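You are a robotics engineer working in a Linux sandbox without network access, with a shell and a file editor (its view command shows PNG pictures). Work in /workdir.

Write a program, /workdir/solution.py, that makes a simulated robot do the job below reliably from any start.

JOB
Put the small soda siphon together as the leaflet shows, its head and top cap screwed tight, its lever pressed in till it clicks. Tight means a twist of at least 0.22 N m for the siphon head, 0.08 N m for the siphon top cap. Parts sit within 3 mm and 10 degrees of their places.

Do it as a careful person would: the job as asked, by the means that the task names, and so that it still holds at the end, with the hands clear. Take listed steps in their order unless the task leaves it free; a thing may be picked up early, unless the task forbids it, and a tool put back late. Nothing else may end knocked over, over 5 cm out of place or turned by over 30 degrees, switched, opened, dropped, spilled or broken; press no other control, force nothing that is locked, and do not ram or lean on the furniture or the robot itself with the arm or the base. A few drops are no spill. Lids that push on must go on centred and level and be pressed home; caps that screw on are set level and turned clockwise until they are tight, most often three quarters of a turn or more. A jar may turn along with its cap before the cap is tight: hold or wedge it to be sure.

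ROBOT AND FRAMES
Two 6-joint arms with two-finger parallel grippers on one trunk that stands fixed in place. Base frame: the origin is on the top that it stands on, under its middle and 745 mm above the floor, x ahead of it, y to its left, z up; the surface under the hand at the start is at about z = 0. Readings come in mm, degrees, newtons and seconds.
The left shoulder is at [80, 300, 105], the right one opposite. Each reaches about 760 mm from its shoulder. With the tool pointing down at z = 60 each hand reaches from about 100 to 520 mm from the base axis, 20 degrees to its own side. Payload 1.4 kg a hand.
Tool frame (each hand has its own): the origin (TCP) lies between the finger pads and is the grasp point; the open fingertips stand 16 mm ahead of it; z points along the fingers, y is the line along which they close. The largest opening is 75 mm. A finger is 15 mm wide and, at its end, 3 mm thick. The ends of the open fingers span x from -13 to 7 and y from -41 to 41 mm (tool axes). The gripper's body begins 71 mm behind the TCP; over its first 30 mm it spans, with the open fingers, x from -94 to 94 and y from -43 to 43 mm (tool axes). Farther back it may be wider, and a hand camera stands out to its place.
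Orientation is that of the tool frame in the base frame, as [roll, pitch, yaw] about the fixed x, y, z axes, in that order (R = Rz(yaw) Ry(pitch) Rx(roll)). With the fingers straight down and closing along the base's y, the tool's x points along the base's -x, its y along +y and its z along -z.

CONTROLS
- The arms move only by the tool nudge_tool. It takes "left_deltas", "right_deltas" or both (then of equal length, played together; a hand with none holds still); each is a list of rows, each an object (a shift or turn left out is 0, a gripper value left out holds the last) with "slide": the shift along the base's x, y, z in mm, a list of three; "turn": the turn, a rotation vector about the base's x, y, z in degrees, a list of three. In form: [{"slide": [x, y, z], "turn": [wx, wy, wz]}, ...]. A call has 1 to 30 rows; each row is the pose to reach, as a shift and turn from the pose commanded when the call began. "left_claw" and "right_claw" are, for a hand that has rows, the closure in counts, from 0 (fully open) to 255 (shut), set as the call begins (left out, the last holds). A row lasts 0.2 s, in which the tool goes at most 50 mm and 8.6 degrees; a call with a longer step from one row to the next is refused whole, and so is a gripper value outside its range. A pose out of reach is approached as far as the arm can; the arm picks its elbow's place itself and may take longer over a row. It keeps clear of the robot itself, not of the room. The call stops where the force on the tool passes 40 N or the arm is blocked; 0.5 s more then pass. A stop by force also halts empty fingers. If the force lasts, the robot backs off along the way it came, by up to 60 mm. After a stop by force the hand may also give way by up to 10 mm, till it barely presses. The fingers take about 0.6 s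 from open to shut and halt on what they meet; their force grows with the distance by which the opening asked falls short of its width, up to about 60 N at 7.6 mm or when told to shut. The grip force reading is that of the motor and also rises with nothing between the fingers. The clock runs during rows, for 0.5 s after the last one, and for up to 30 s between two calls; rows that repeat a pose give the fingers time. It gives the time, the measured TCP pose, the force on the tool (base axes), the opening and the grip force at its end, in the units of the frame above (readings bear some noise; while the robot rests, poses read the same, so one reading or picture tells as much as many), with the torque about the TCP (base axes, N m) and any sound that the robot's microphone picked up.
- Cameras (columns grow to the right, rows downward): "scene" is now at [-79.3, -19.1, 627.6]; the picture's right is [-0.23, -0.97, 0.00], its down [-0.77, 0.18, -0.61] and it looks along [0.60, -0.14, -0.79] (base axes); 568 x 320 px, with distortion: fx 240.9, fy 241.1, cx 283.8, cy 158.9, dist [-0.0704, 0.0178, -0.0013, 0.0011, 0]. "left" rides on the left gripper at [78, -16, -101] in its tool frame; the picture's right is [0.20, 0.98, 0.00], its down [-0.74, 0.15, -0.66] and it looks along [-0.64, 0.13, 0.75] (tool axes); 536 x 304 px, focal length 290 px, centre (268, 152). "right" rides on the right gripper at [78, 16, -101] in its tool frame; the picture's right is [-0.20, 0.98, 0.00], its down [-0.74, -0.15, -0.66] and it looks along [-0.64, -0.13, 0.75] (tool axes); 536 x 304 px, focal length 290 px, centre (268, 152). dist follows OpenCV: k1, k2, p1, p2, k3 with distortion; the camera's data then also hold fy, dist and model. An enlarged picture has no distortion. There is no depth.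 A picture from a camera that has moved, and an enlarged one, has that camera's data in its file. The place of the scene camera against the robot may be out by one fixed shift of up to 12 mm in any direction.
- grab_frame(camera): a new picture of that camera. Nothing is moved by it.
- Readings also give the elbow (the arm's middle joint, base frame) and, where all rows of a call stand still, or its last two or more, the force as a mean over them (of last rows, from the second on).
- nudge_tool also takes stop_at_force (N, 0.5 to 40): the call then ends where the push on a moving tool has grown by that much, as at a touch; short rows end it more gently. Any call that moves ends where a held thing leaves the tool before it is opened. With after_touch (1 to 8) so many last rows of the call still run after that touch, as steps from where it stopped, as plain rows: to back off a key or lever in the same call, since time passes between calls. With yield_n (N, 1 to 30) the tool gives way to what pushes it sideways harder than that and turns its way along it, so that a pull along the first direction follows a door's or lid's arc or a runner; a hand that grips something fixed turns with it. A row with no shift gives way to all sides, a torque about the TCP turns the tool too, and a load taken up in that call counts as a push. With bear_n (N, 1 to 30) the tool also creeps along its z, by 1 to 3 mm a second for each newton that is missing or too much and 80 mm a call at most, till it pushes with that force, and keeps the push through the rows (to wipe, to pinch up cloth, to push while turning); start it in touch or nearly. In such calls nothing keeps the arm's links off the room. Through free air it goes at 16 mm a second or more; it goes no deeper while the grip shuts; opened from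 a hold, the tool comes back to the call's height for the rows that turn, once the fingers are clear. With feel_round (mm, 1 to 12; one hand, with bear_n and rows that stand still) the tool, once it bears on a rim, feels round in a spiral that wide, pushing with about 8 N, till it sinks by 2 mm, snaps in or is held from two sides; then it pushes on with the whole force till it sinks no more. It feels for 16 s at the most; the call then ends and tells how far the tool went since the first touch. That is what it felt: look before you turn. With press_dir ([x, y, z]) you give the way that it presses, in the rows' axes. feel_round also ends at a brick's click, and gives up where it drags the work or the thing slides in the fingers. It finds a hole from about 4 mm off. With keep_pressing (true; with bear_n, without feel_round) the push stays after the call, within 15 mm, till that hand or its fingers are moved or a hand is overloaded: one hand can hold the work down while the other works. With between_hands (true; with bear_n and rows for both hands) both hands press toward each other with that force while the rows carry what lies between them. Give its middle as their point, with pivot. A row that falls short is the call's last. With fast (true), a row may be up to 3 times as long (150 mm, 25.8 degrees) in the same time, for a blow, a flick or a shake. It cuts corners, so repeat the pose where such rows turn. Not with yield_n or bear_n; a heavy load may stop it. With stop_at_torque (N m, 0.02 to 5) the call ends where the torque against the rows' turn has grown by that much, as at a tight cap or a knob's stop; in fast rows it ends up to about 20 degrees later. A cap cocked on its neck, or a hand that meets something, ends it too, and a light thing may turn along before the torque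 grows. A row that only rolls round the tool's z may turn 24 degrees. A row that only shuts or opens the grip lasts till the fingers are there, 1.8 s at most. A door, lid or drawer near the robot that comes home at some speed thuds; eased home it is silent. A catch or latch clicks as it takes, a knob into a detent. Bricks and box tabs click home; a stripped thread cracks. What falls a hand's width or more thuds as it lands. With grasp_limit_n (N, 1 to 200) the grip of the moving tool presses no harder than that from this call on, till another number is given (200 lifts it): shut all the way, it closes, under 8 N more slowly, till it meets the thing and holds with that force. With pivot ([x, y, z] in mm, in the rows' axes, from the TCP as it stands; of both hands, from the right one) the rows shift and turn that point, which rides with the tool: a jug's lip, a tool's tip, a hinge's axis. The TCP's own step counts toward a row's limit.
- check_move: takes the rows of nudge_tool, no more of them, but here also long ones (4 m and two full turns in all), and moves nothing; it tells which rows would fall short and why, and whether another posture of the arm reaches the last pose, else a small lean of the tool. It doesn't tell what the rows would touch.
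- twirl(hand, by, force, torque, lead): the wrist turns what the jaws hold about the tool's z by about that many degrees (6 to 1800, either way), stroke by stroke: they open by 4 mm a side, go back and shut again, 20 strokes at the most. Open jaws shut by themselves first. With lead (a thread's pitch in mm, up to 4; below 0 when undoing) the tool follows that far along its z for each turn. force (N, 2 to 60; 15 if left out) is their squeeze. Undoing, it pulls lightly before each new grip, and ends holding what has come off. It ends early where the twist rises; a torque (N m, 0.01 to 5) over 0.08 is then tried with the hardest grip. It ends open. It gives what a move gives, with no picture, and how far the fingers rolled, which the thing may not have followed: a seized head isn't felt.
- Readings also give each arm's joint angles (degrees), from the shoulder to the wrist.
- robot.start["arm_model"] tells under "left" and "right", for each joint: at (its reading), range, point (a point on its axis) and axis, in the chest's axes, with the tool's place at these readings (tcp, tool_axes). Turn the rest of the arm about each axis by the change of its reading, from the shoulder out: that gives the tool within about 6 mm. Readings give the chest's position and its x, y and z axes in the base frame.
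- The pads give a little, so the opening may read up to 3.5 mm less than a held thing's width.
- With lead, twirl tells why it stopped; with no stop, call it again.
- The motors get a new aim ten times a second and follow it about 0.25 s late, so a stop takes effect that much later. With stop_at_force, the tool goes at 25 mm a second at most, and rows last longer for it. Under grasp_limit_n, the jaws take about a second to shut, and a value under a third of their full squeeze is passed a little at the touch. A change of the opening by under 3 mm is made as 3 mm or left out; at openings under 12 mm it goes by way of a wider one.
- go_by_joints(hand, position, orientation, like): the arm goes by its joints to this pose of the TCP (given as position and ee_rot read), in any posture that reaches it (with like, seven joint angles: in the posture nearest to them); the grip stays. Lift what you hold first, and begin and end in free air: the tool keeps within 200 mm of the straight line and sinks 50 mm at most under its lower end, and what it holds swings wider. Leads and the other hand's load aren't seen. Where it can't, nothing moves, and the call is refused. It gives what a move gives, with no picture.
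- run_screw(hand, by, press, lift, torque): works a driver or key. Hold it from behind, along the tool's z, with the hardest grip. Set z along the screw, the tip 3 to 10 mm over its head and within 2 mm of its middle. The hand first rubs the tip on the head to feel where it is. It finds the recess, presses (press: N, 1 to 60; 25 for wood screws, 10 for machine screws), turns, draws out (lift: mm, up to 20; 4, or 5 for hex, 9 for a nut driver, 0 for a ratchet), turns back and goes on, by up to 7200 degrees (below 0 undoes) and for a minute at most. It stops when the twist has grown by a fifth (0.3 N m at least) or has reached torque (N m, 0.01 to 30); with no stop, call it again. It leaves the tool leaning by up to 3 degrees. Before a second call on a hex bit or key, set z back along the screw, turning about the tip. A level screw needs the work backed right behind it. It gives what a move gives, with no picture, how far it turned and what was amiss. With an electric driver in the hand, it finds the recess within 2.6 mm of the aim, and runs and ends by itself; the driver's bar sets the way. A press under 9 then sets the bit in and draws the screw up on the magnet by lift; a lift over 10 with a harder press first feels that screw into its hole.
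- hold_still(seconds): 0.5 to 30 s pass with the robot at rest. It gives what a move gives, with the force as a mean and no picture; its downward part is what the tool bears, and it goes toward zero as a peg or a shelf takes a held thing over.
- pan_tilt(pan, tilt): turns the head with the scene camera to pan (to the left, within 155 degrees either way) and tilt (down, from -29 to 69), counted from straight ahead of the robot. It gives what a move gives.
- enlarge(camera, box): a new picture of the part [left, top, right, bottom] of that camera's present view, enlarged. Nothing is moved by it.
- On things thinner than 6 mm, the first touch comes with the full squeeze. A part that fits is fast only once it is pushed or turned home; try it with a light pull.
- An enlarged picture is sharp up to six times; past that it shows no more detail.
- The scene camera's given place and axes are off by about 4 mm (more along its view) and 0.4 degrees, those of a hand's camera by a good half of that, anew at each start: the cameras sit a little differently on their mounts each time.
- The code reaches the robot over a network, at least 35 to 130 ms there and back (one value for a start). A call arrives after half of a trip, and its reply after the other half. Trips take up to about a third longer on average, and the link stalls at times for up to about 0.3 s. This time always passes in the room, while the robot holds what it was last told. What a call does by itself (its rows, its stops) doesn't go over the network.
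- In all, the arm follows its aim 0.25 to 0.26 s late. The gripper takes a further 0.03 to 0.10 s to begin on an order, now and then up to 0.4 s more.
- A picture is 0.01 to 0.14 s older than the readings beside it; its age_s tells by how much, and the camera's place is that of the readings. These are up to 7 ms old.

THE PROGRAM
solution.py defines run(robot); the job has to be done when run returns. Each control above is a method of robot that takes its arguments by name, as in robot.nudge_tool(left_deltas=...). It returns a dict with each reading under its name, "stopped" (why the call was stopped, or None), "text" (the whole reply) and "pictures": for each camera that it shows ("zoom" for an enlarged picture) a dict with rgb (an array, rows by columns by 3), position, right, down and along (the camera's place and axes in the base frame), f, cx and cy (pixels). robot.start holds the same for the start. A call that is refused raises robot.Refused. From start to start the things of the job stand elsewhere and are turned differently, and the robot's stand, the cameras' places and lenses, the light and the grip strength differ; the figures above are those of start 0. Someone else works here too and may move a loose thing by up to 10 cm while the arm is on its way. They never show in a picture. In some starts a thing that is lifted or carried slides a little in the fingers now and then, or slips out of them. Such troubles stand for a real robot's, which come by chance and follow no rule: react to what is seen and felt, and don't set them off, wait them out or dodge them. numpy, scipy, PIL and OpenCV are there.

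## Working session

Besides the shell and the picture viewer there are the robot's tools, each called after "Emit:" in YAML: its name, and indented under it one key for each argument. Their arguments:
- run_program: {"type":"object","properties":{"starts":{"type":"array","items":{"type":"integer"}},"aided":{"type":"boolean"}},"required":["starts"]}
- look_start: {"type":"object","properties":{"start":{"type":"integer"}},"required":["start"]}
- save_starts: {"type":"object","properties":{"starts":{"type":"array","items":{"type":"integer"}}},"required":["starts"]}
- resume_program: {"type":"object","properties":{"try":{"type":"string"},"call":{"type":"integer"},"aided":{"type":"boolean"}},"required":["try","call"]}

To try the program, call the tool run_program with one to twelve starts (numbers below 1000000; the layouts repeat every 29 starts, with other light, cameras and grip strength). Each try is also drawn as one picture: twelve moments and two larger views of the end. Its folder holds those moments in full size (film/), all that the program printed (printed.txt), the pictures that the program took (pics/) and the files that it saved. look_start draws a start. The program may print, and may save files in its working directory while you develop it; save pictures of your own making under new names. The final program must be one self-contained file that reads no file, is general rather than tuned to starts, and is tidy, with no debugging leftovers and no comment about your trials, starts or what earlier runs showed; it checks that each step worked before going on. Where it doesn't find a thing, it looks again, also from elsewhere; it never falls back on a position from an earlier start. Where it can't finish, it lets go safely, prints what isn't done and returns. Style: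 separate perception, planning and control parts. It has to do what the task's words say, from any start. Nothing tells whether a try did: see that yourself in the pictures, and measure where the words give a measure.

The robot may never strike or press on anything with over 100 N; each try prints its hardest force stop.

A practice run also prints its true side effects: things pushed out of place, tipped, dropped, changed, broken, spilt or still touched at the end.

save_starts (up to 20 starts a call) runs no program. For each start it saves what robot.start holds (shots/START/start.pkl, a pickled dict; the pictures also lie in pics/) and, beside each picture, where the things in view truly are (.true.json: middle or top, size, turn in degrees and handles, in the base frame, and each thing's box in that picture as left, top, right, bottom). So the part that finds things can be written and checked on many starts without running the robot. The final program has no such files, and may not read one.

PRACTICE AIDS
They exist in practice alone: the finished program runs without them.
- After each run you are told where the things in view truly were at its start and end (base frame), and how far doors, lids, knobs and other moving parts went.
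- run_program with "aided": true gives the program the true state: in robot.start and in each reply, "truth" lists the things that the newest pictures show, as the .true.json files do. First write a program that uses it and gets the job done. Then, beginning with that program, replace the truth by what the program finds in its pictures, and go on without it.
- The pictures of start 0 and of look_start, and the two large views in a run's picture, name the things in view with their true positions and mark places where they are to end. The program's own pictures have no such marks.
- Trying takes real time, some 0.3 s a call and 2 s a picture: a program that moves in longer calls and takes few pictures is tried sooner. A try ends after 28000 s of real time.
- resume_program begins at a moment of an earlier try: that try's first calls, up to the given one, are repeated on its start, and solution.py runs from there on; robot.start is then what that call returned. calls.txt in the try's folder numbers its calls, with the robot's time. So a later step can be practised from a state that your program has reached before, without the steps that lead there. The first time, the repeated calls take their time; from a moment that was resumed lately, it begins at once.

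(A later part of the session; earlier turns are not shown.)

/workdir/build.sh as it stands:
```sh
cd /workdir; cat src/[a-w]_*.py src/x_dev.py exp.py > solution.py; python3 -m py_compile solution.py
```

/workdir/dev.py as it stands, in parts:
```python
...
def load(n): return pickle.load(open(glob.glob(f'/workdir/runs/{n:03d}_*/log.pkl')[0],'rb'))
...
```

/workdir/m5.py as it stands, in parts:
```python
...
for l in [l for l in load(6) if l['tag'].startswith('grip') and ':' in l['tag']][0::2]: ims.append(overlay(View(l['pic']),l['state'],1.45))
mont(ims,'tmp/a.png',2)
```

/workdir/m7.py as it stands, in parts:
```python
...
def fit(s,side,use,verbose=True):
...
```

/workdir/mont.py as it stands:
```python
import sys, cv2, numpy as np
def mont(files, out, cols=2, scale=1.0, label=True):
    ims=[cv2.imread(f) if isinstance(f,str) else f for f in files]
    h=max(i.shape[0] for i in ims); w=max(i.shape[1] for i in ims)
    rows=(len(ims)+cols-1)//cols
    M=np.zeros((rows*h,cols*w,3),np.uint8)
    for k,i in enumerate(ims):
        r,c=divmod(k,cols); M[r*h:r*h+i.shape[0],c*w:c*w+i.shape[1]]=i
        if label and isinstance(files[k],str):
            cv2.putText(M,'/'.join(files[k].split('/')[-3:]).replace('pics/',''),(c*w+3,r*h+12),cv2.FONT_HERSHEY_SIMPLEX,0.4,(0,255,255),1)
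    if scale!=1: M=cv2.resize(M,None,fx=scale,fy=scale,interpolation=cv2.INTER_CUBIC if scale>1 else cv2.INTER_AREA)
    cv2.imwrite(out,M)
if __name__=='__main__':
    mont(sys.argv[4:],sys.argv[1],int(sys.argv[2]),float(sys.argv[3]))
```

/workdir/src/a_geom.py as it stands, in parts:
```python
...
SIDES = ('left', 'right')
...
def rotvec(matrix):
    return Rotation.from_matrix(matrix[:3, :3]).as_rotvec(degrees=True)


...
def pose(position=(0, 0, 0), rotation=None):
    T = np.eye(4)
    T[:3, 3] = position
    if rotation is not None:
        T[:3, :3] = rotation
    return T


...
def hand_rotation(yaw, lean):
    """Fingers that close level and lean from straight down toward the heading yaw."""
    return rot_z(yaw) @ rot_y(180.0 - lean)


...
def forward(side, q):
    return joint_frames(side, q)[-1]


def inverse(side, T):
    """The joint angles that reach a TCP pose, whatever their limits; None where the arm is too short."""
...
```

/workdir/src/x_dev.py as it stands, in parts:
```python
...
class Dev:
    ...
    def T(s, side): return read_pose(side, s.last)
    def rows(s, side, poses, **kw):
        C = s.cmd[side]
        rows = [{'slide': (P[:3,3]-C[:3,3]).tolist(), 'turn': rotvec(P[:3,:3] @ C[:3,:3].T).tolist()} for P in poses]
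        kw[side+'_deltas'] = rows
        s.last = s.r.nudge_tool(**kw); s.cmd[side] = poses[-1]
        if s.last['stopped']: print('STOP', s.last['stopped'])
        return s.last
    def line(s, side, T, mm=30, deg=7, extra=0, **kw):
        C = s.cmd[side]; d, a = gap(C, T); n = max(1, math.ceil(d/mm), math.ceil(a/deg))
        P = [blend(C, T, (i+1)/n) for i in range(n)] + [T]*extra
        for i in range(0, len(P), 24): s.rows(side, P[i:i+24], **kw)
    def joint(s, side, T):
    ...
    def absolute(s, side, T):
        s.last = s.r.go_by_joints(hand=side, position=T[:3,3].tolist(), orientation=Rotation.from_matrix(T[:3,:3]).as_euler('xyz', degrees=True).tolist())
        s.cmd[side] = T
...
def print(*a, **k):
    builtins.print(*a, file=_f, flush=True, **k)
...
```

```bash
cd /workdir; cat > m8.py <<'EOF'
exec(open('m7.py').read().split("if __name__")[0])
for s in D:
    for side in SIDES:
        b=['eye','eyer','scale','xy']
        fit(s,side,b+['off','back','base'],False)
        fit(s,side,b+['off','back','baser'],False)
        fit(s,side,b+['off','back','base','baser'],True)
EOF
time python3 m8.py
```

```text
15 left 29 ['off', 'back', 'base'] rms [0.39 0.39 0.86 0.42 0.75] cost 39
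15 left 29 ['off', 'back', 'baser'] rms [0.4  0.48 0.72 0.21 0.76] cost 36
15 left 29 ['off', 'back', 'base', 'baser'] rms [0.35 0.32 0.85 0.15 0.61] cost 26
     off [-0.58  1.59  0.16 -0.07 -3.03  2.4 ]
     back [-0.13 -0.05 -0.04 -0.   -0.02 -0.1 ]
     eye [-4.74 -0.83 -2.91]
     eyer [0.06 0.54 0.05]
     scale [-0.   -0.96  0.    0.27]
     xy [-0.   -0.   -0.05 -0.25  0.   -0.    0.04  0.27]
     base [ 1.25 -3.57 -0.3 ]
     baser [-0.12 -1.14 -0.06]
15 right 45 ['off', 'back', 'base'] rms [0.75 1.04 1.35 0.33 0.75] cost 116
15 right 45 ['off', 'back', 'baser'] rms [0.57 0.3  1.19 0.3  0.71] cost 69
15 right 45 ['off', 'back', 'base', 'baser'] rms [0.42 0.21 1.12 0.24 0.62] cost 46
     off [-0.02  1.11 -0.61  0.52 -0.39 -2.87]
     back [-0.1   0.   -0.01 -0.01 -0.05 -0.  ]
     eye [-0.92 -1.03 -3.62]
     eyer [-0.09  0.67 -0.01]
     scale [-0.86 -1.41 -0.62 -0.3 ]
     xy [ 0.18 -0.05 -0.16 -0.02  0.06 -0.08 -0.07  0.15]
     base [-1.94  0.94 -6.51]
     baser [ 0.   -1.09 -0.  ]
10 left 26 ['off', 'back', 'base'] rms [0.46 0.66 0.67 0.31 0.59] cost 35
10 left 26 ['off', 'back', 'baser'] rms [0.83 0.66 0.94 0.61 0.84] cost 153
10 left 26 ['off', 'back', 'base', 'baser'] rms [0.38 0.29 0.68 0.29 0.61] cost 27
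     off [-0.11  0.54 -0.84  4.7  -0.1   1.07]
     back [-0.14 -0.03  0.01 -0.05  0.02 -0.04]
     eye [ 1.12  2.21 -2.45]
     eyer [ 0.24  0.34 -0.04]
     scale [-1.03 -1.99  0.   -0.62]
     xy [ 0.24 -0.03 -0.04 -0.07  0.   -0.   -0.23  0.09]
     base [ 15.04   0.98 -10.45]
     baser [-0.07 -0.63 -0.01]
10 right 45 ['off', 'back', 'base'] rms [0.46 0.75 0.85 0.31 0.74] cost 79
10 right 45 ['off', 'back', 'baser'] rms [0.44 0.49 0.74 0.42 0.78] cost 60
10 right 45 ['off', 'back', 'base', 'baser'] rms [0.26 0.24 0.7  0.2  0.68] cost 29
     off [-0.67  0.83  0.15 -0.48 -2.44 -0.29]
     back [-0.12  0.   -0.01 -0.02 -0.02  0.06]
     eye [-1.29 -1.77 -0.83]
     eyer [-0.    0.21  0.03]
     scale [-0.23  0.17 -0.51  0.48]
     xy [ 0.07 -0.09  0.01 -0.    0.06  0.08 -0.14  0.03]
     base [-2.39 -3.74 -2.21]
     baser [ 0.03 -0.82 -0.07]
13 left 29 ['off', 'back', 'base'] rms [0.47 0.33 0.52 0.22 0.47] cost 27
13 left 29 ['off', 'back', 'baser'] rms [1.12 1.19 0.91 0.6  0.64] cost 146
13 left 29 ['off', 'back', 'base', 'baser'] rms [0.49 0.3  0.52 0.22 0.47] cost 26
     off [-0.53  0.19  0.06  3.78 -1.33 -4.76]
     back [-0.08 -0.04 -0.02 -0.02 -0.02 -0.02]
     eye [ 0.16  0.56 -0.63]
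     eyer [ 0.08  0.62 -0.05]
     scale [-0.63 -1.02 -0.    0.03]
     xy [-0.01 -0.07 -0.22  0.09  0.    0.    0.19 -0.04]
     base [15.35  4.28 -5.77]
     baser [ 0.15 -0.09 -0.06]
13 right 45 ['off', 'back', 'base'] rms [0.55 0.55 0.67 0.35 0.87] cost 63
13 right 45 ['off', 'back', 'baser'] rms [0.47 0.62 0.73 0.41 0.78] cost 85
13 right 45 ['off', 'back', 'base', 'baser'] rms [0.38 0.31 0.6  0.22 0.72] cost 34
     off [-0.56  0.78  0.07 -0.43 -2.39  0.47]
     back [-0.11  0.   -0.01 -0.01 -0.03  0.15]
     eye [ 2.44  1.32 -4.19]
     eyer [ 0.    0.08 -0.02]
     scale [-1.05 -1.11 -1.12 -0.42]
     xy [-0.19  0.13  0.08  0.05  0.12 -0.02 -0.01 -0.15]
     base [-1.4  -5.02 -1.13]
     baser [-0.3  -0.56 -0.06]
real	0m55.505s
user	0m55.434s
sys	0m0.096s
```

```bash
cd /workdir; cat > exp.py <<'EOF'
def run(robot):
    d = Dev(robot); rng=np.random.default_rng(1); out=[]
    for side in SIDES:
        C=d.T(side); d.line(side,pose(C[:3,3]+(0,0,50),C[:3,:3])); d.line(side,pose(C[:3,3]*(1,1,0)+(0,0,280),hand_rotation(0,36)))
    print(d.last['text']); print({k:(v if k!='rgb' else 0) for k,v in robot.grab_frame(camera='right')['pictures']['right'].items()})
    for side,G in (('right',pose((330,-120,250),hand_rotation(35,35))),('left',pose((400,250,260),hand_rotation(-40,45)))):
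        d.joint(side,G); d.absolute(side,G); q0=inverse(side,G)
        seq=[np.zeros(6)]*2
        sg=rng.choice([-1,1],6)
        for a in list(np.arange(0.15,1.6,.15))+list(np.arange(1.35,-1.6,-.15))+list(np.arange(-1.35,0.1,.15)): seq.append(sg*a)
        for i in range(25): seq.append(rng.normal(size=6)*.7)
        for i in range(8): seq+= [rng.normal(size=6)*2]*2
        for dq in seq:
            d.rows(side,[forward(side,q0+dq)])
            out.append((side,dq,inverse(side,d.T(side))-q0,d.last[side+'_contact_force'],d.last[side+'_wrist_torque'],d.last['clock']))
    pickle.dump(out,open('ctl.pkl','wb'))
EOF
sh build.sh
```

```text
(no output)
```

Emit:
run_program:
  starts: [15,13]

```text
start 15: the program crashed; ended at 67 s after 85 calls; force stops 0; side effects: none; picture: runs/008_start15/film.png
truly, at the start (base frame, mm): small siphon bottle middle [478.0, -17.0, 93.0], turned -20.0 degrees; neck seal middle [219.0, 100.0, 6.0], turned -179.0 degrees; dip tube middle [407.0, 160.0, 100.0], turned -113.0 degrees; valve plunger middle [174.0, -135.0, 19.0], turned 61.0 degrees; siphon head middle [132.0, 83.0, 15.0], turned 166.0 degrees; siphon lever middle [349.0, -91.0, 7.0], turned 28.0 degrees; siphon top cap middle [517.0, -291.0, 14.0], turned -64.0 degrees; tube stand middle [407.0, 160.0, 25.0], turned -113.0 degrees; siphon leaflet middle [599.0, 345.0, 133.0], turned -90.0 degrees; bicarbonate box middle [655.0, -570.0, 85.0], turned -100.0 degrees
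truly, at the end (base frame, mm): small siphon bottle middle [478.0, -17.0, 93.0], turned -20.0 degrees; neck seal middle [219.0, 100.0, 6.0], turned -179.0 degrees; dip tube middle [407.0, 160.0, 100.0], turned -113.0 degrees; valve plunger middle [174.0, -135.0, 19.0], turned 61.0 degrees; siphon head middle [132.0, 83.0, 15.0], turned 166.0 degrees; siphon lever middle [349.0, -91.0, 7.0], turned 28.0 degrees; siphon top cap middle [517.0, -291.0, 14.0], turned -64.0 degrees; siphon leaflet middle [599.0, 345.0, 133.0], turned -90.0 degrees; tube stand middle [407.0, 160.0, 25.0], turned -113.0 degrees
Traceback (most recent call last):
  File "solution.py", line 853, in run
    d.rows(side,[forward(side,q0+dq)])
    ~~~~~~^^^^^^^^^^^^^^^^^^^^^^^^^^^^
  File "solution.py", line 783, in rows
    s.last = s.r.nudge_tool(**kw); s.cmd[side] = poses[-1]
             ~~~~~~~~~~~~~~^^^^^^
Refused: row 1 steps farther than a row can; nothing moved

start 13: the program crashed; ended at 66 s after 85 calls; force stops 0; side effects: none; picture: runs/008_start13/film.png
truly, at the start (base frame, mm): small siphon bottle middle [365.0, -246.0, 93.0], turned -51.0 degrees; neck seal middle [491.0, 67.0, 6.0], turned 74.0 degrees; dip tube middle [364.0, 227.0, 100.0], turned -57.0 degrees; valve plunger middle [404.0, 90.0, 19.0], turned -30.0 degrees; valve spring middle [226.0, 236.0, 8.0], turned -55.0 degrees; siphon head middle [275.0, 354.0, 13.0], turned 107.0 degrees; siphon lever middle [501.0, -61.0, 7.0], turned 110.0 degrees; siphon top cap middle [238.0, 44.0, 14.0], turned 61.0 degrees; tube stand middle [364.0, 227.0, 25.0], turned -57.0 degrees; siphon leaflet middle [576.0, 434.0, 133.0], turned -95.0 degrees; bicarbonate box middle [655.0, -470.0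, 85.0], turned -100.0 degrees
truly, at the end (base frame, mm): small siphon bottle middle [365.0, -246.0, 93.0], turned -51.0 degrees; neck seal middle [491.0, 67.0, 6.0], turned 74.0 degrees; dip tube middle [364.0, 227.0, 100.0], turned -57.0 degrees; valve plunger middle [404.0, 90.0, 19.0], turned -30.0 degrees; valve spring middle [226.0, 236.0, 8.0], turned -55.0 degrees; siphon head middle [275.0, 354.0, 13.0], turned 107.0 degrees; siphon lever middle [501.0, -61.0, 7.0], turned 110.0 degrees; siphon top cap middle [238.0, 44.0, 14.0], turned 61.0 degrees; tube stand middle [364.0, 227.0, 25.0], turned -57.0 degrees; siphon leaflet middle [576.0, 434.0, 133.0], turned -95.0 degrees
Traceback (most recent call last):
  File "solution.py", line 853, in run
    d.rows(side,[forward(side,q0+dq)])
    ~~~~~~^^^^^^^^^^^^^^^^^^^^^^^^^^^^
  File "solution.py", line 783, in rows
    s.last = s.r.nudge_tool(**kw); s.cmd[side] = poses[-1]
             ~~~~~~~~~~~~~~^^^^^^
Refused: row 1 steps farther than a row can; nothing moved
```

```bash
cd /workdir; sed -i 's/size=6)\*2\]/size=6)*.9]/; s/d.rows(side,\[forward(side,q0+dq)\])/d.line(side,forward(side,q0+dq),mm=45,deg=8)/' exp.py; sh build.sh; cat runs/008_start15/out.txt
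```

```text
clock: 5.4
left_position: [397.8, 297.6, 268.1]
left_ee_rot: [-179.7, 36.0, -179.9]
left_contact_force: [1.6, -0.1, 0.8]
left_wrist_torque: [-0.02, -0.01, 0.01]
left_grip_width: 75.0
left_grip_force: 0.0
left_joint angles: [0.3, -2.1, 0.0, 77.6, 68.5, 90.0, 0.4]
left_elbow: [69.9, 299.9, 369.0]
right_position: [395.4, -295.5, 255.9]
right_ee_rot: [179.8, 36.0, 179.9]
right_contact_force: [-0.6, -0.2, 0.2]
right_wrist_torque: [0.01, -0.01, 0.01]
right_grip_width: 75.0
right_grip_force: 0.0
right_joint angles: [0.9, -4.0, 0.0, 82.4, 65.6, 90.4, 0.8]
right_elbow: [62.0, -300.1, 368.1]
right joints allow a turn about the tool's z of: [120.0, -120.0]
chest position: [0.2, 0.0, 105.1]
chest axes: [[1.0, 0.0, 0.0], [0.0, 1.0, 0.0], [0.0, 0.0, 1.0]]
head pan, tilt: [-9.6, 52.5]
{'position': array([ 273.7, -279.6,  292.3]), 'right': array([0.16, 0.98, 0.12]), 'down': array([ 0.21, -0.15,  0.96]), 'along': array([ 0.96, -0.13, -0.23]), 'f': 290.3, 'cx': 268.0, 'cy': 152.0, 'age_s': 0.107, 'rgb': 0}
joint [33.4  -5.84 85.14 65.71 -0.92 -1.31]
```

Emit:
run_program:
  starts: [15,13]

```text
start 15: the program ran to its end; ended at 139 s after 175 calls; force stops 0; side effects: none; picture: runs/009_start15/film.png
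truly, at the start (base frame, mm): small siphon bottle middle [478.0, -17.0, 93.0], turned -20.0 degrees; neck seal middle [219.0, 100.0, 6.0], turned -179.0 degrees; dip tube middle [407.0, 160.0, 100.0], turned -113.0 degrees; valve plunger middle [174.0, -135.0, 19.0], turned 61.0 degrees; siphon head middle [132.0, 83.0, 15.0], turned 166.0 degrees; siphon lever middle [349.0, -91.0, 7.0], turned 28.0 degrees; siphon top cap middle [517.0, -291.0, 14.0], turned -64.0 degrees; tube stand middle [407.0, 160.0, 25.0], turned -113.0 degrees; siphon leaflet middle [599.0, 345.0, 133.0], turned -90.0 degrees; bicarbonate box middle [655.0, -570.0, 85.0], turned -100.0 degrees
truly, at the end (base frame, mm): small siphon bottle middle [478.0, -17.0, 93.0], turned -20.0 degrees; neck seal middle [219.0, 100.0, 6.0], turned -179.0 degrees; dip tube middle [407.0, 160.0, 100.0], turned -113.0 degrees; valve plunger middle [174.0, -135.0, 19.0], turned 61.0 degrees; siphon head middle [132.0, 83.0, 15.0], turned 166.0 degrees; siphon lever middle [349.0, -91.0, 7.0], turned 28.0 degrees; siphon top cap middle [517.0, -291.0, 14.0], turned -64.0 degrees; tube stand middle [407.0, 160.0, 25.0], turned -113.0 degrees; siphon leaflet middle [599.0, 345.0, 133.0], turned -90.0 degrees

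start 13: the program ran to its end; ended at 135 s after 175 calls; force stops 0; side effects: none; picture: runs/009_start13/film.png
truly, at the start (base frame, mm): small siphon bottle middle [365.0, -246.0, 93.0], turned -51.0 degrees; neck seal middle [491.0, 67.0, 6.0], turned 74.0 degrees; dip tube middle [364.0, 227.0, 100.0], turned -57.0 degrees; valve plunger middle [404.0, 90.0, 19.0], turned -30.0 degrees; valve spring middle [226.0, 236.0, 8.0], turned -55.0 degrees; siphon head middle [275.0, 354.0, 13.0], turned 107.0 degrees; siphon lever middle [501.0, -61.0, 7.0], turned 110.0 degrees; siphon top cap middle [238.0, 44.0, 14.0], turned 61.0 degrees; tube stand middle [364.0, 227.0, 25.0], turned -57.0 degrees; siphon leaflet middle [576.0, 434.0, 133.0], turned -95.0 degrees; bicarbonate box middle [655.0, -470.0, 85.0], turned -100.0 degrees
truly, at the end (base frame, mm): small siphon bottle middle [365.0, -246.0, 93.0], turned -51.0 degrees; neck seal middle [491.0, 67.0, 6.0], turned 74.0 degrees; dip tube middle [364.0, 227.0, 100.0], turned -57.0 degrees; valve plunger middle [404.0, 90.0, 19.0], turned -30.0 degrees; valve spring middle [226.0, 236.0, 8.0], turned -55.0 degrees; siphon head middle [275.0, 354.0, 13.0], turned 107.0 degrees; siphon lever middle [501.0, -61.0, 7.0], turned 110.0 degrees; siphon top cap middle [238.0, 44.0, 14.0], turned 61.0 degrees; tube stand middle [364.0, 227.0, 25.0], turned -57.0 degrees; siphon leaflet middle [576.0, 434.0, 133.0], turned -95.0 degrees
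```

```bash
cd /workdir; cat > m9.py <<'EOF'
import pickle, numpy as np, cv2
try:
    import matplotlib; matplotlib.use('Agg'); import matplotlib.pyplot as plt; ok=True
except Exception as e: ok=False; print(e)
def plot(series,w=380,h=240,rng=(-2,2),title=''):
    im=np.full((h,w,3),255,np.uint8); cv2.line(im,(0,h//2),(w,h//2),(200,200,200))
    for s,c in series:
        P=np.c_[np.linspace(2,w-2,len(s)),h-(np.array(s)-rng[0])/(rng[1]-rng[0])*h]
        cv2.polylines(im,[np.round(P*16).astype(np.int32)],False,c,1,cv2.LINE_AA,4)
    cv2.putText(im,title,(3,12),0,.4,(0,0,0)); return im
from mont import mont
ims=[]
for s in (15,13):
    o=pickle.load(open(f'runs/009_start{s}/ctl.pkl','rb'))
    for side in ('right','left'):
        C=np.array([x[1] for x in o if x[0]==side]); Q=np.array([x[2] for x in o if x[0]==side])
        for j in range(6): ims.append(plot([(C[:,j],(255,0,0)),(Q[:,j],(0,0,255)),(Q[:,j]-C[:,j],(0,150,0))],title=f'{s} {side} j{j}'))
mont(ims[:18],'tmp/a.png',3,1.2)
EOF
python3 m9.py
```

```text
No module named 'matplotlib'
```

View /workdir/tmp/a.png

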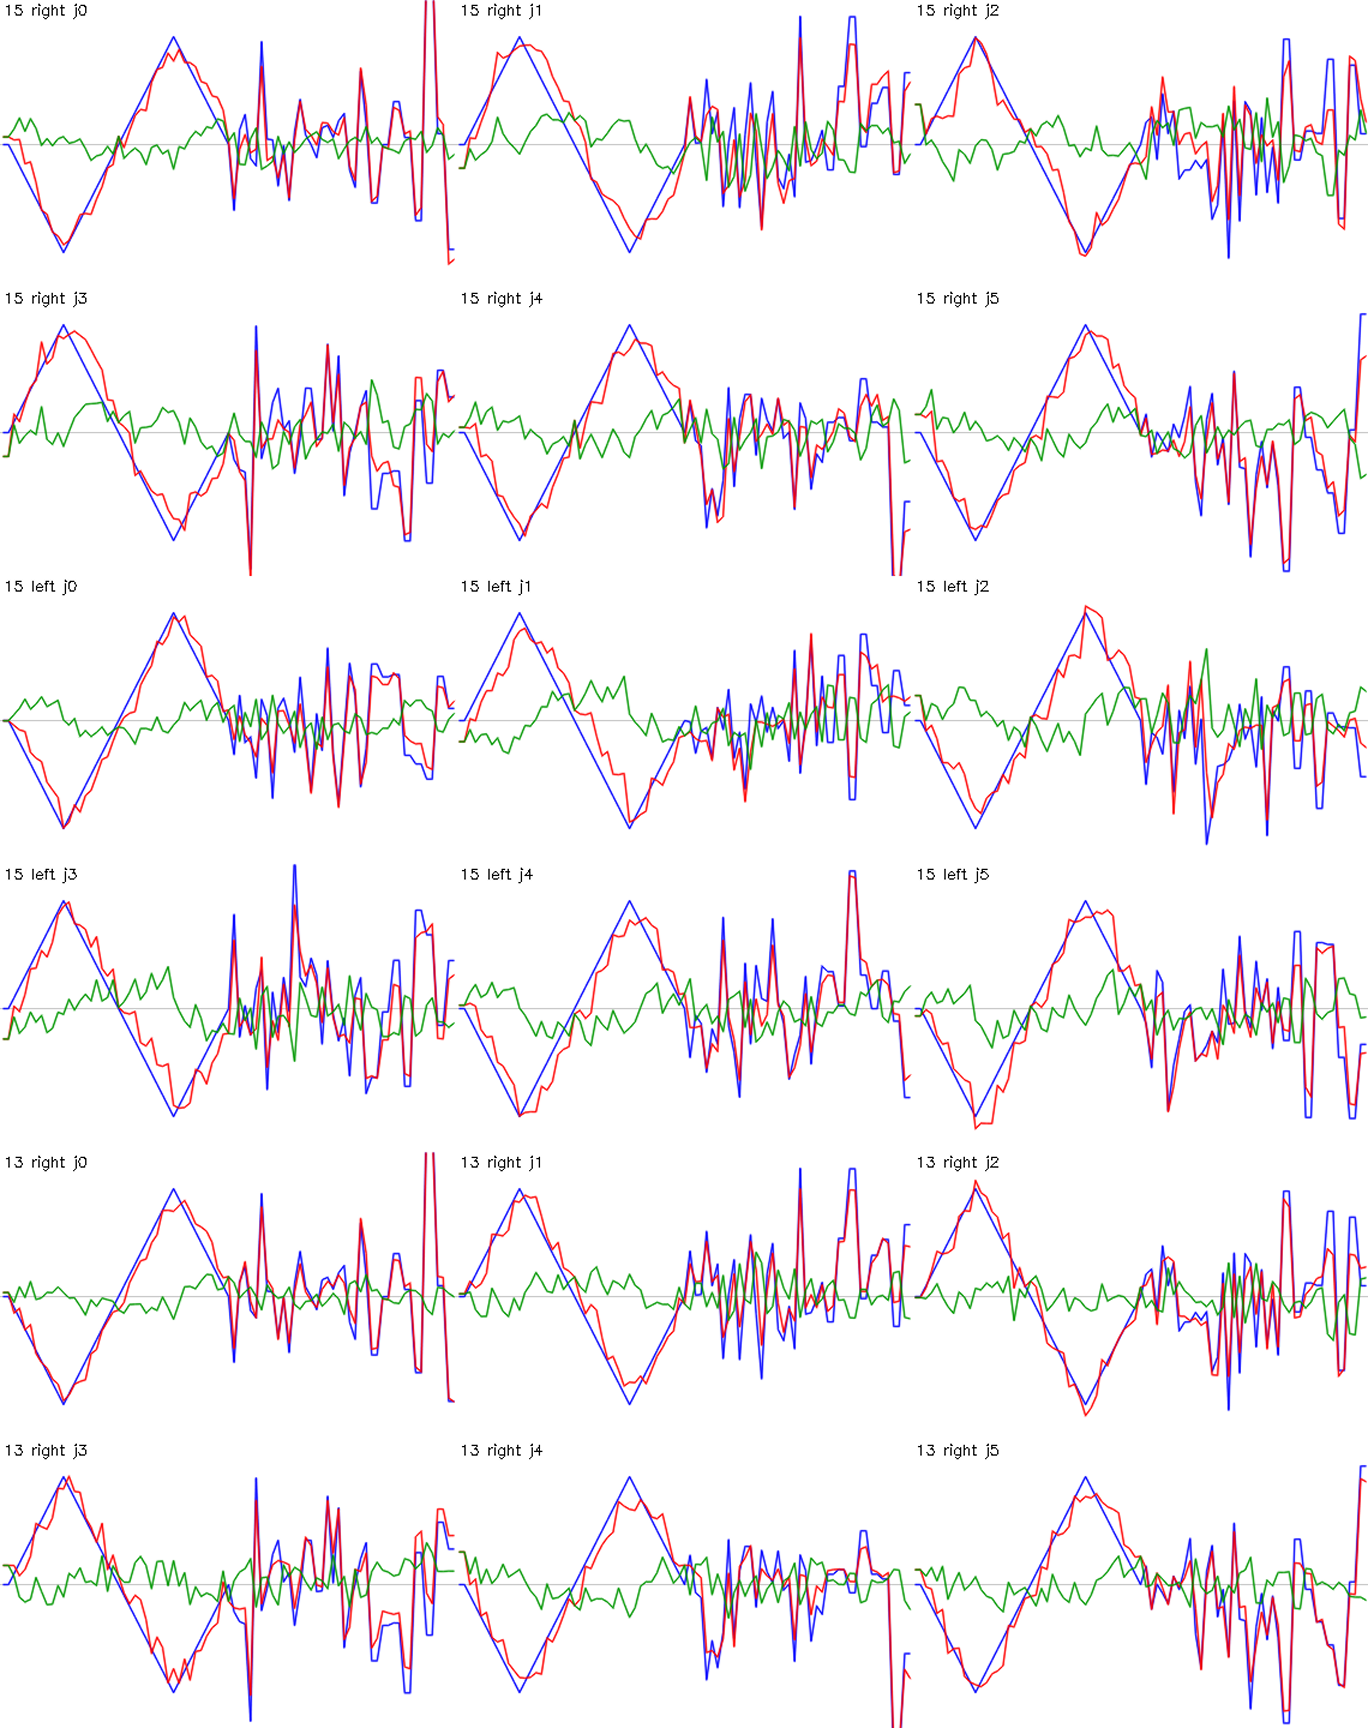

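```bash
cd /workdir; cat > m9b.py <<'EOF'
exec(open('dev.py').read()); exec(open('m9.py').read().split("ims=[]")[0])
ims=[]
for s in (15,13):
    o=pickle.load(open(f'runs/009_start{s}/ctl.pkl','rb'))
    for side,G in (('right',pose((330,-120,250),hand_rotation(35,35))),('left',pose((400,250,260),hand_rotation(-40,45)))):
        q0=inverse(side,G)
        C=[forward(side,q0+x[1]) for x in o if x[0]==side]; Q=[forward(side,q0+x[2]) for x in o if x[0]==side]
        F=np.array([x[3] for x in o if x[0]==side])
        E=np.array([np.r_[q[:3,3]-c[:3,3],rotvec(q[:3,:3]@c[:3,:3].T)] for c,q in zip(C,Q)]); M=np.array([c[:3,3]-G[:3,3] for c in C])
        print(s,side,E[:42].std(0),E[42:].std(0),np.diff(E[:42],axis=0).std(0))
        for j in range(3): ims.append(plot([(M[:,j]/4,(255,0,0)),(E[:,j],(0,150,0)),(F[:,j],(0,0,255)),(E[:,j+3]*5,(200,0,200))],rng=(-6,6),title=f'{s} {side} {j}'))
        if s==15 and side=='right': print(np.c_[M,E,F][[0,1,2,3,4,5,6,7,8,9,10,11,12,13,14]+list(range(-16,0))])
mont(ims,'tmp/a.png',3,1.3)
EOF
python3 m9b.py; python3 -c "
import pickle
L=pickle.load(open('/workdir/runs/007_start15/log.pkl','rb'))
for l in L[:3]: print({k:v for k,v in l['pic'].items() if k!='rgb'}, l['state']['right_position'],l['state']['right_ee_rot'],l['state']['right_joint angles'])"
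```

```text
No module named 'matplotlib'
15 right [0.45 0.58 1.91 0.24 0.4  0.17] [0.86 0.95 1.6  0.24 0.32 0.23] [0.38 0.49 0.9  0.16 0.23 0.18]
[[ -0.    -0.     0.    -0.9    0.1   -0.9    0.12  -0.04  -0.14  -1.6   -1.1   -2.2 ]
 [ -0.    -0.     0.    -0.9    0.1   -0.9    0.12  -0.04  -0.14  -1.3   -1.8   -2.2 ]
 [ -0.14  -0.72  -1.92  -0.96   0.42   0.12  -0.01   0.06  -0.2   -1.    -1.2   -1.1 ]
 [ -0.28  -1.45  -3.84  -0.82   1.05   1.04   0.15  -0.25  -0.36   1.4    0.8    2.5 ]
 [ -0.45  -2.18  -5.74  -0.45   0.58   1.14   0.07  -0.24   0.08  -0.3    0.8   -0.6 ]
 [ -0.62  -2.92  -7.63  -0.58   1.22   1.73   0.05  -0.31   0.02  -1.2    1.1    1.8 ]
 [ -0.8   -3.66  -9.52   0.6    0.86   1.82   0.02  -0.38  -0.13   3.3    3.9    5.  ]
 [ -1.    -4.4  -11.39   0.6    0.2    0.29  -0.15   0.18  -0.03   2.8    4.1    5.4 ]
 [ -1.21  -5.15 -13.25   0.71   0.55  -0.25  -0.06  -0.06  -0.08   0.6    1.     2.1 ]
 [ -1.43  -5.9  -15.1    1.03   0.3    0.8    0.15  -0.2   -0.33  -0.6   -0.5    0.4 ]
 [ -1.66  -6.66 -16.95   0.46   0.26   1.65   0.05  -0.32  -0.04   0.1   -0.3   -0.3 ]
 [ -1.91  -7.42 -18.78   0.41   0.32   1.08   0.08  -0.35  -0.14  -4.6   -0.6   -4.4 ]
 [ -1.66  -6.66 -16.95  -0.34   0.26  -0.55   0.03   0.15   0.01   0.    -0.8   -1.2 ]
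 [ -1.43  -5.9  -15.1   -0.47  -0.3   -1.6   -0.32   0.33   0.12  -0.8   -1.6   -0.2 ]
 [ -1.21  -5.15 -13.25  -0.59   0.15  -1.45  -0.28   0.4    0.17  -0.5    0.    -1.2 ]
 [  3.73  -5.31  -4.73  -1.33   0.31   0.03  -0.05   0.6    0.08   0.7    1.4    2.  ]
 [  3.73  -5.31  -4.73  -1.33   0.41  -0.27  -0.06   0.47   0.03   1.5    0.4    1.4 ]
 [  3.97   2.46  -2.1   -0.77  -1.26   0.1   -0.19  -0.05   0.04  -3.6   -3.7   -7.5 ]
 [  3.97   2.46  -2.1   -0.87  -1.26   0.2   -0.13  -0.01  -0.01  -0.8   -0.9   -3.1 ]
 [  2.94   6.4   -9.69   0.06  -0.5    2.09   0.36  -0.39  -0.3    2.3    0.     2.8 ]
 [  2.94   6.4   -9.69   0.06  -0.5    1.99   0.43  -0.34  -0.35   0.3    0.2    2.4 ]
 [  5.63   1.31   1.97  -0.33   1.69  -1.07   0.23   0.47   0.07   4.1    3.8    6.1 ]
 [  5.63   1.31   1.97  -0.43   1.29  -0.37   0.16   0.3    0.05   0.5    1.3    0.9 ]
 [  1.43  -7.43 -10.59   0.87   0.33   2.09  -0.07  -0.18  -0.1   -3.3   -1.2   -2.9 ]
 [  1.43  -7.43 -10.59   0.77   0.53   2.09  -0.13  -0.23  -0.16  -1.4   -0.7   -0.5 ]
 [ -2.08  14.97   2.98  -0.82  -1.47  -1.38  -0.31   0.54  -0.36  -3.2   -4.3   -8.2 ]
 [ -2.08  14.97   2.98  -0.52  -0.67  -1.18  -0.25   0.47  -0.36  -0.7   -0.8   -1.8 ]
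 [-10.11   2.86  -5.47   0.41   0.14  -0.63  -0.35  -0.25   0.04  -3.6   -3.3   -6.2 ]
 [-10.11   2.86  -5.47   0.21  -0.26  -0.63  -0.34  -0.12   0.09  -0.6   -1.3   -1.6 ]
 [  2.48  -3.4   -6.96  -0.98  -1.1   -1.24  -0.07   0.12   0.56  -4.6   -2.3   -6.5 ]
 [  2.48  -3.4   -6.96  -0.58  -0.5   -0.24  -0.02   0.03   0.56  -1.4   -0.4   -2.3 ]]
15 left [0.46 0.58 0.96 0.1  0.39 0.18] [1.27 0.96 1.47 0.22 0.3  0.21] [0.35 0.63 0.45 0.05 0.22 0.19]
13 right [0.35 0.61 1.32 0.18 0.33 0.17] [0.91 0.93 1.58 0.2  0.29 0.23] [0.42 0.49 1.   0.18 0.27 0.17]
13 left [0.39 0.57 0.94 0.16 0.38 0.19] [1.1  0.88 1.42 0.23 0.31 0.22] [0.32 0.49 0.51 0.15 0.22 0.18]
{'position': array([ 126.8, -202.5,  180.9]), 'right': array([-0.8005,  0.5993,  0.0028]), 'down': array([0.4437, 0.5895, 0.6751]), 'along': array([ 0.4029,  0.5417, -0.7377]), 'f': 637.6, 'cx': 263.6, 'cy': 333.9, 'age_s': 0.103} [175.0, -136.1, 81.7] [-179.9, 1.5, -115.2] [56.7, -6.7, 0.0, 120.5, 64.7, 89.9, -8.2]
{'position': array([  68.3, -112.8,  163.6]), 'right': array([0.253 , 0.9667, 0.0387]), 'down': array([ 0.5808, -0.1838,  0.7931]), 'along': array([ 0.7738, -0.1781, -0.608 ]), 'f': 637.6, 'cx': 270.2, 'cy': 333.9, 'age_s': 0.11} [163.1, -134.1, 80.0] [-179.9, 11.7, 176.8] [55.8, -17.1, 0.0, 128.1, 63.0, 100.1, 58.5]
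{'position': array([ 357.4, -269.9,   88.1]), 'right': array([0.1882, 0.9715, 0.1445]), 'down': array([ 0.0688, -0.1598,  0.9847]), 'along': array([ 0.9797, -0.1754, -0.0969]), 'f': 639.4, 'cx': 273.5, 'cy': 334.8, 'age_s': 0.085} [481.6, -290.9, 69.2] [179.6, 44.0, 177.2] [2.0, 7.1, 0.0, 118.6, 10.4, 93.0, 3.5]
```

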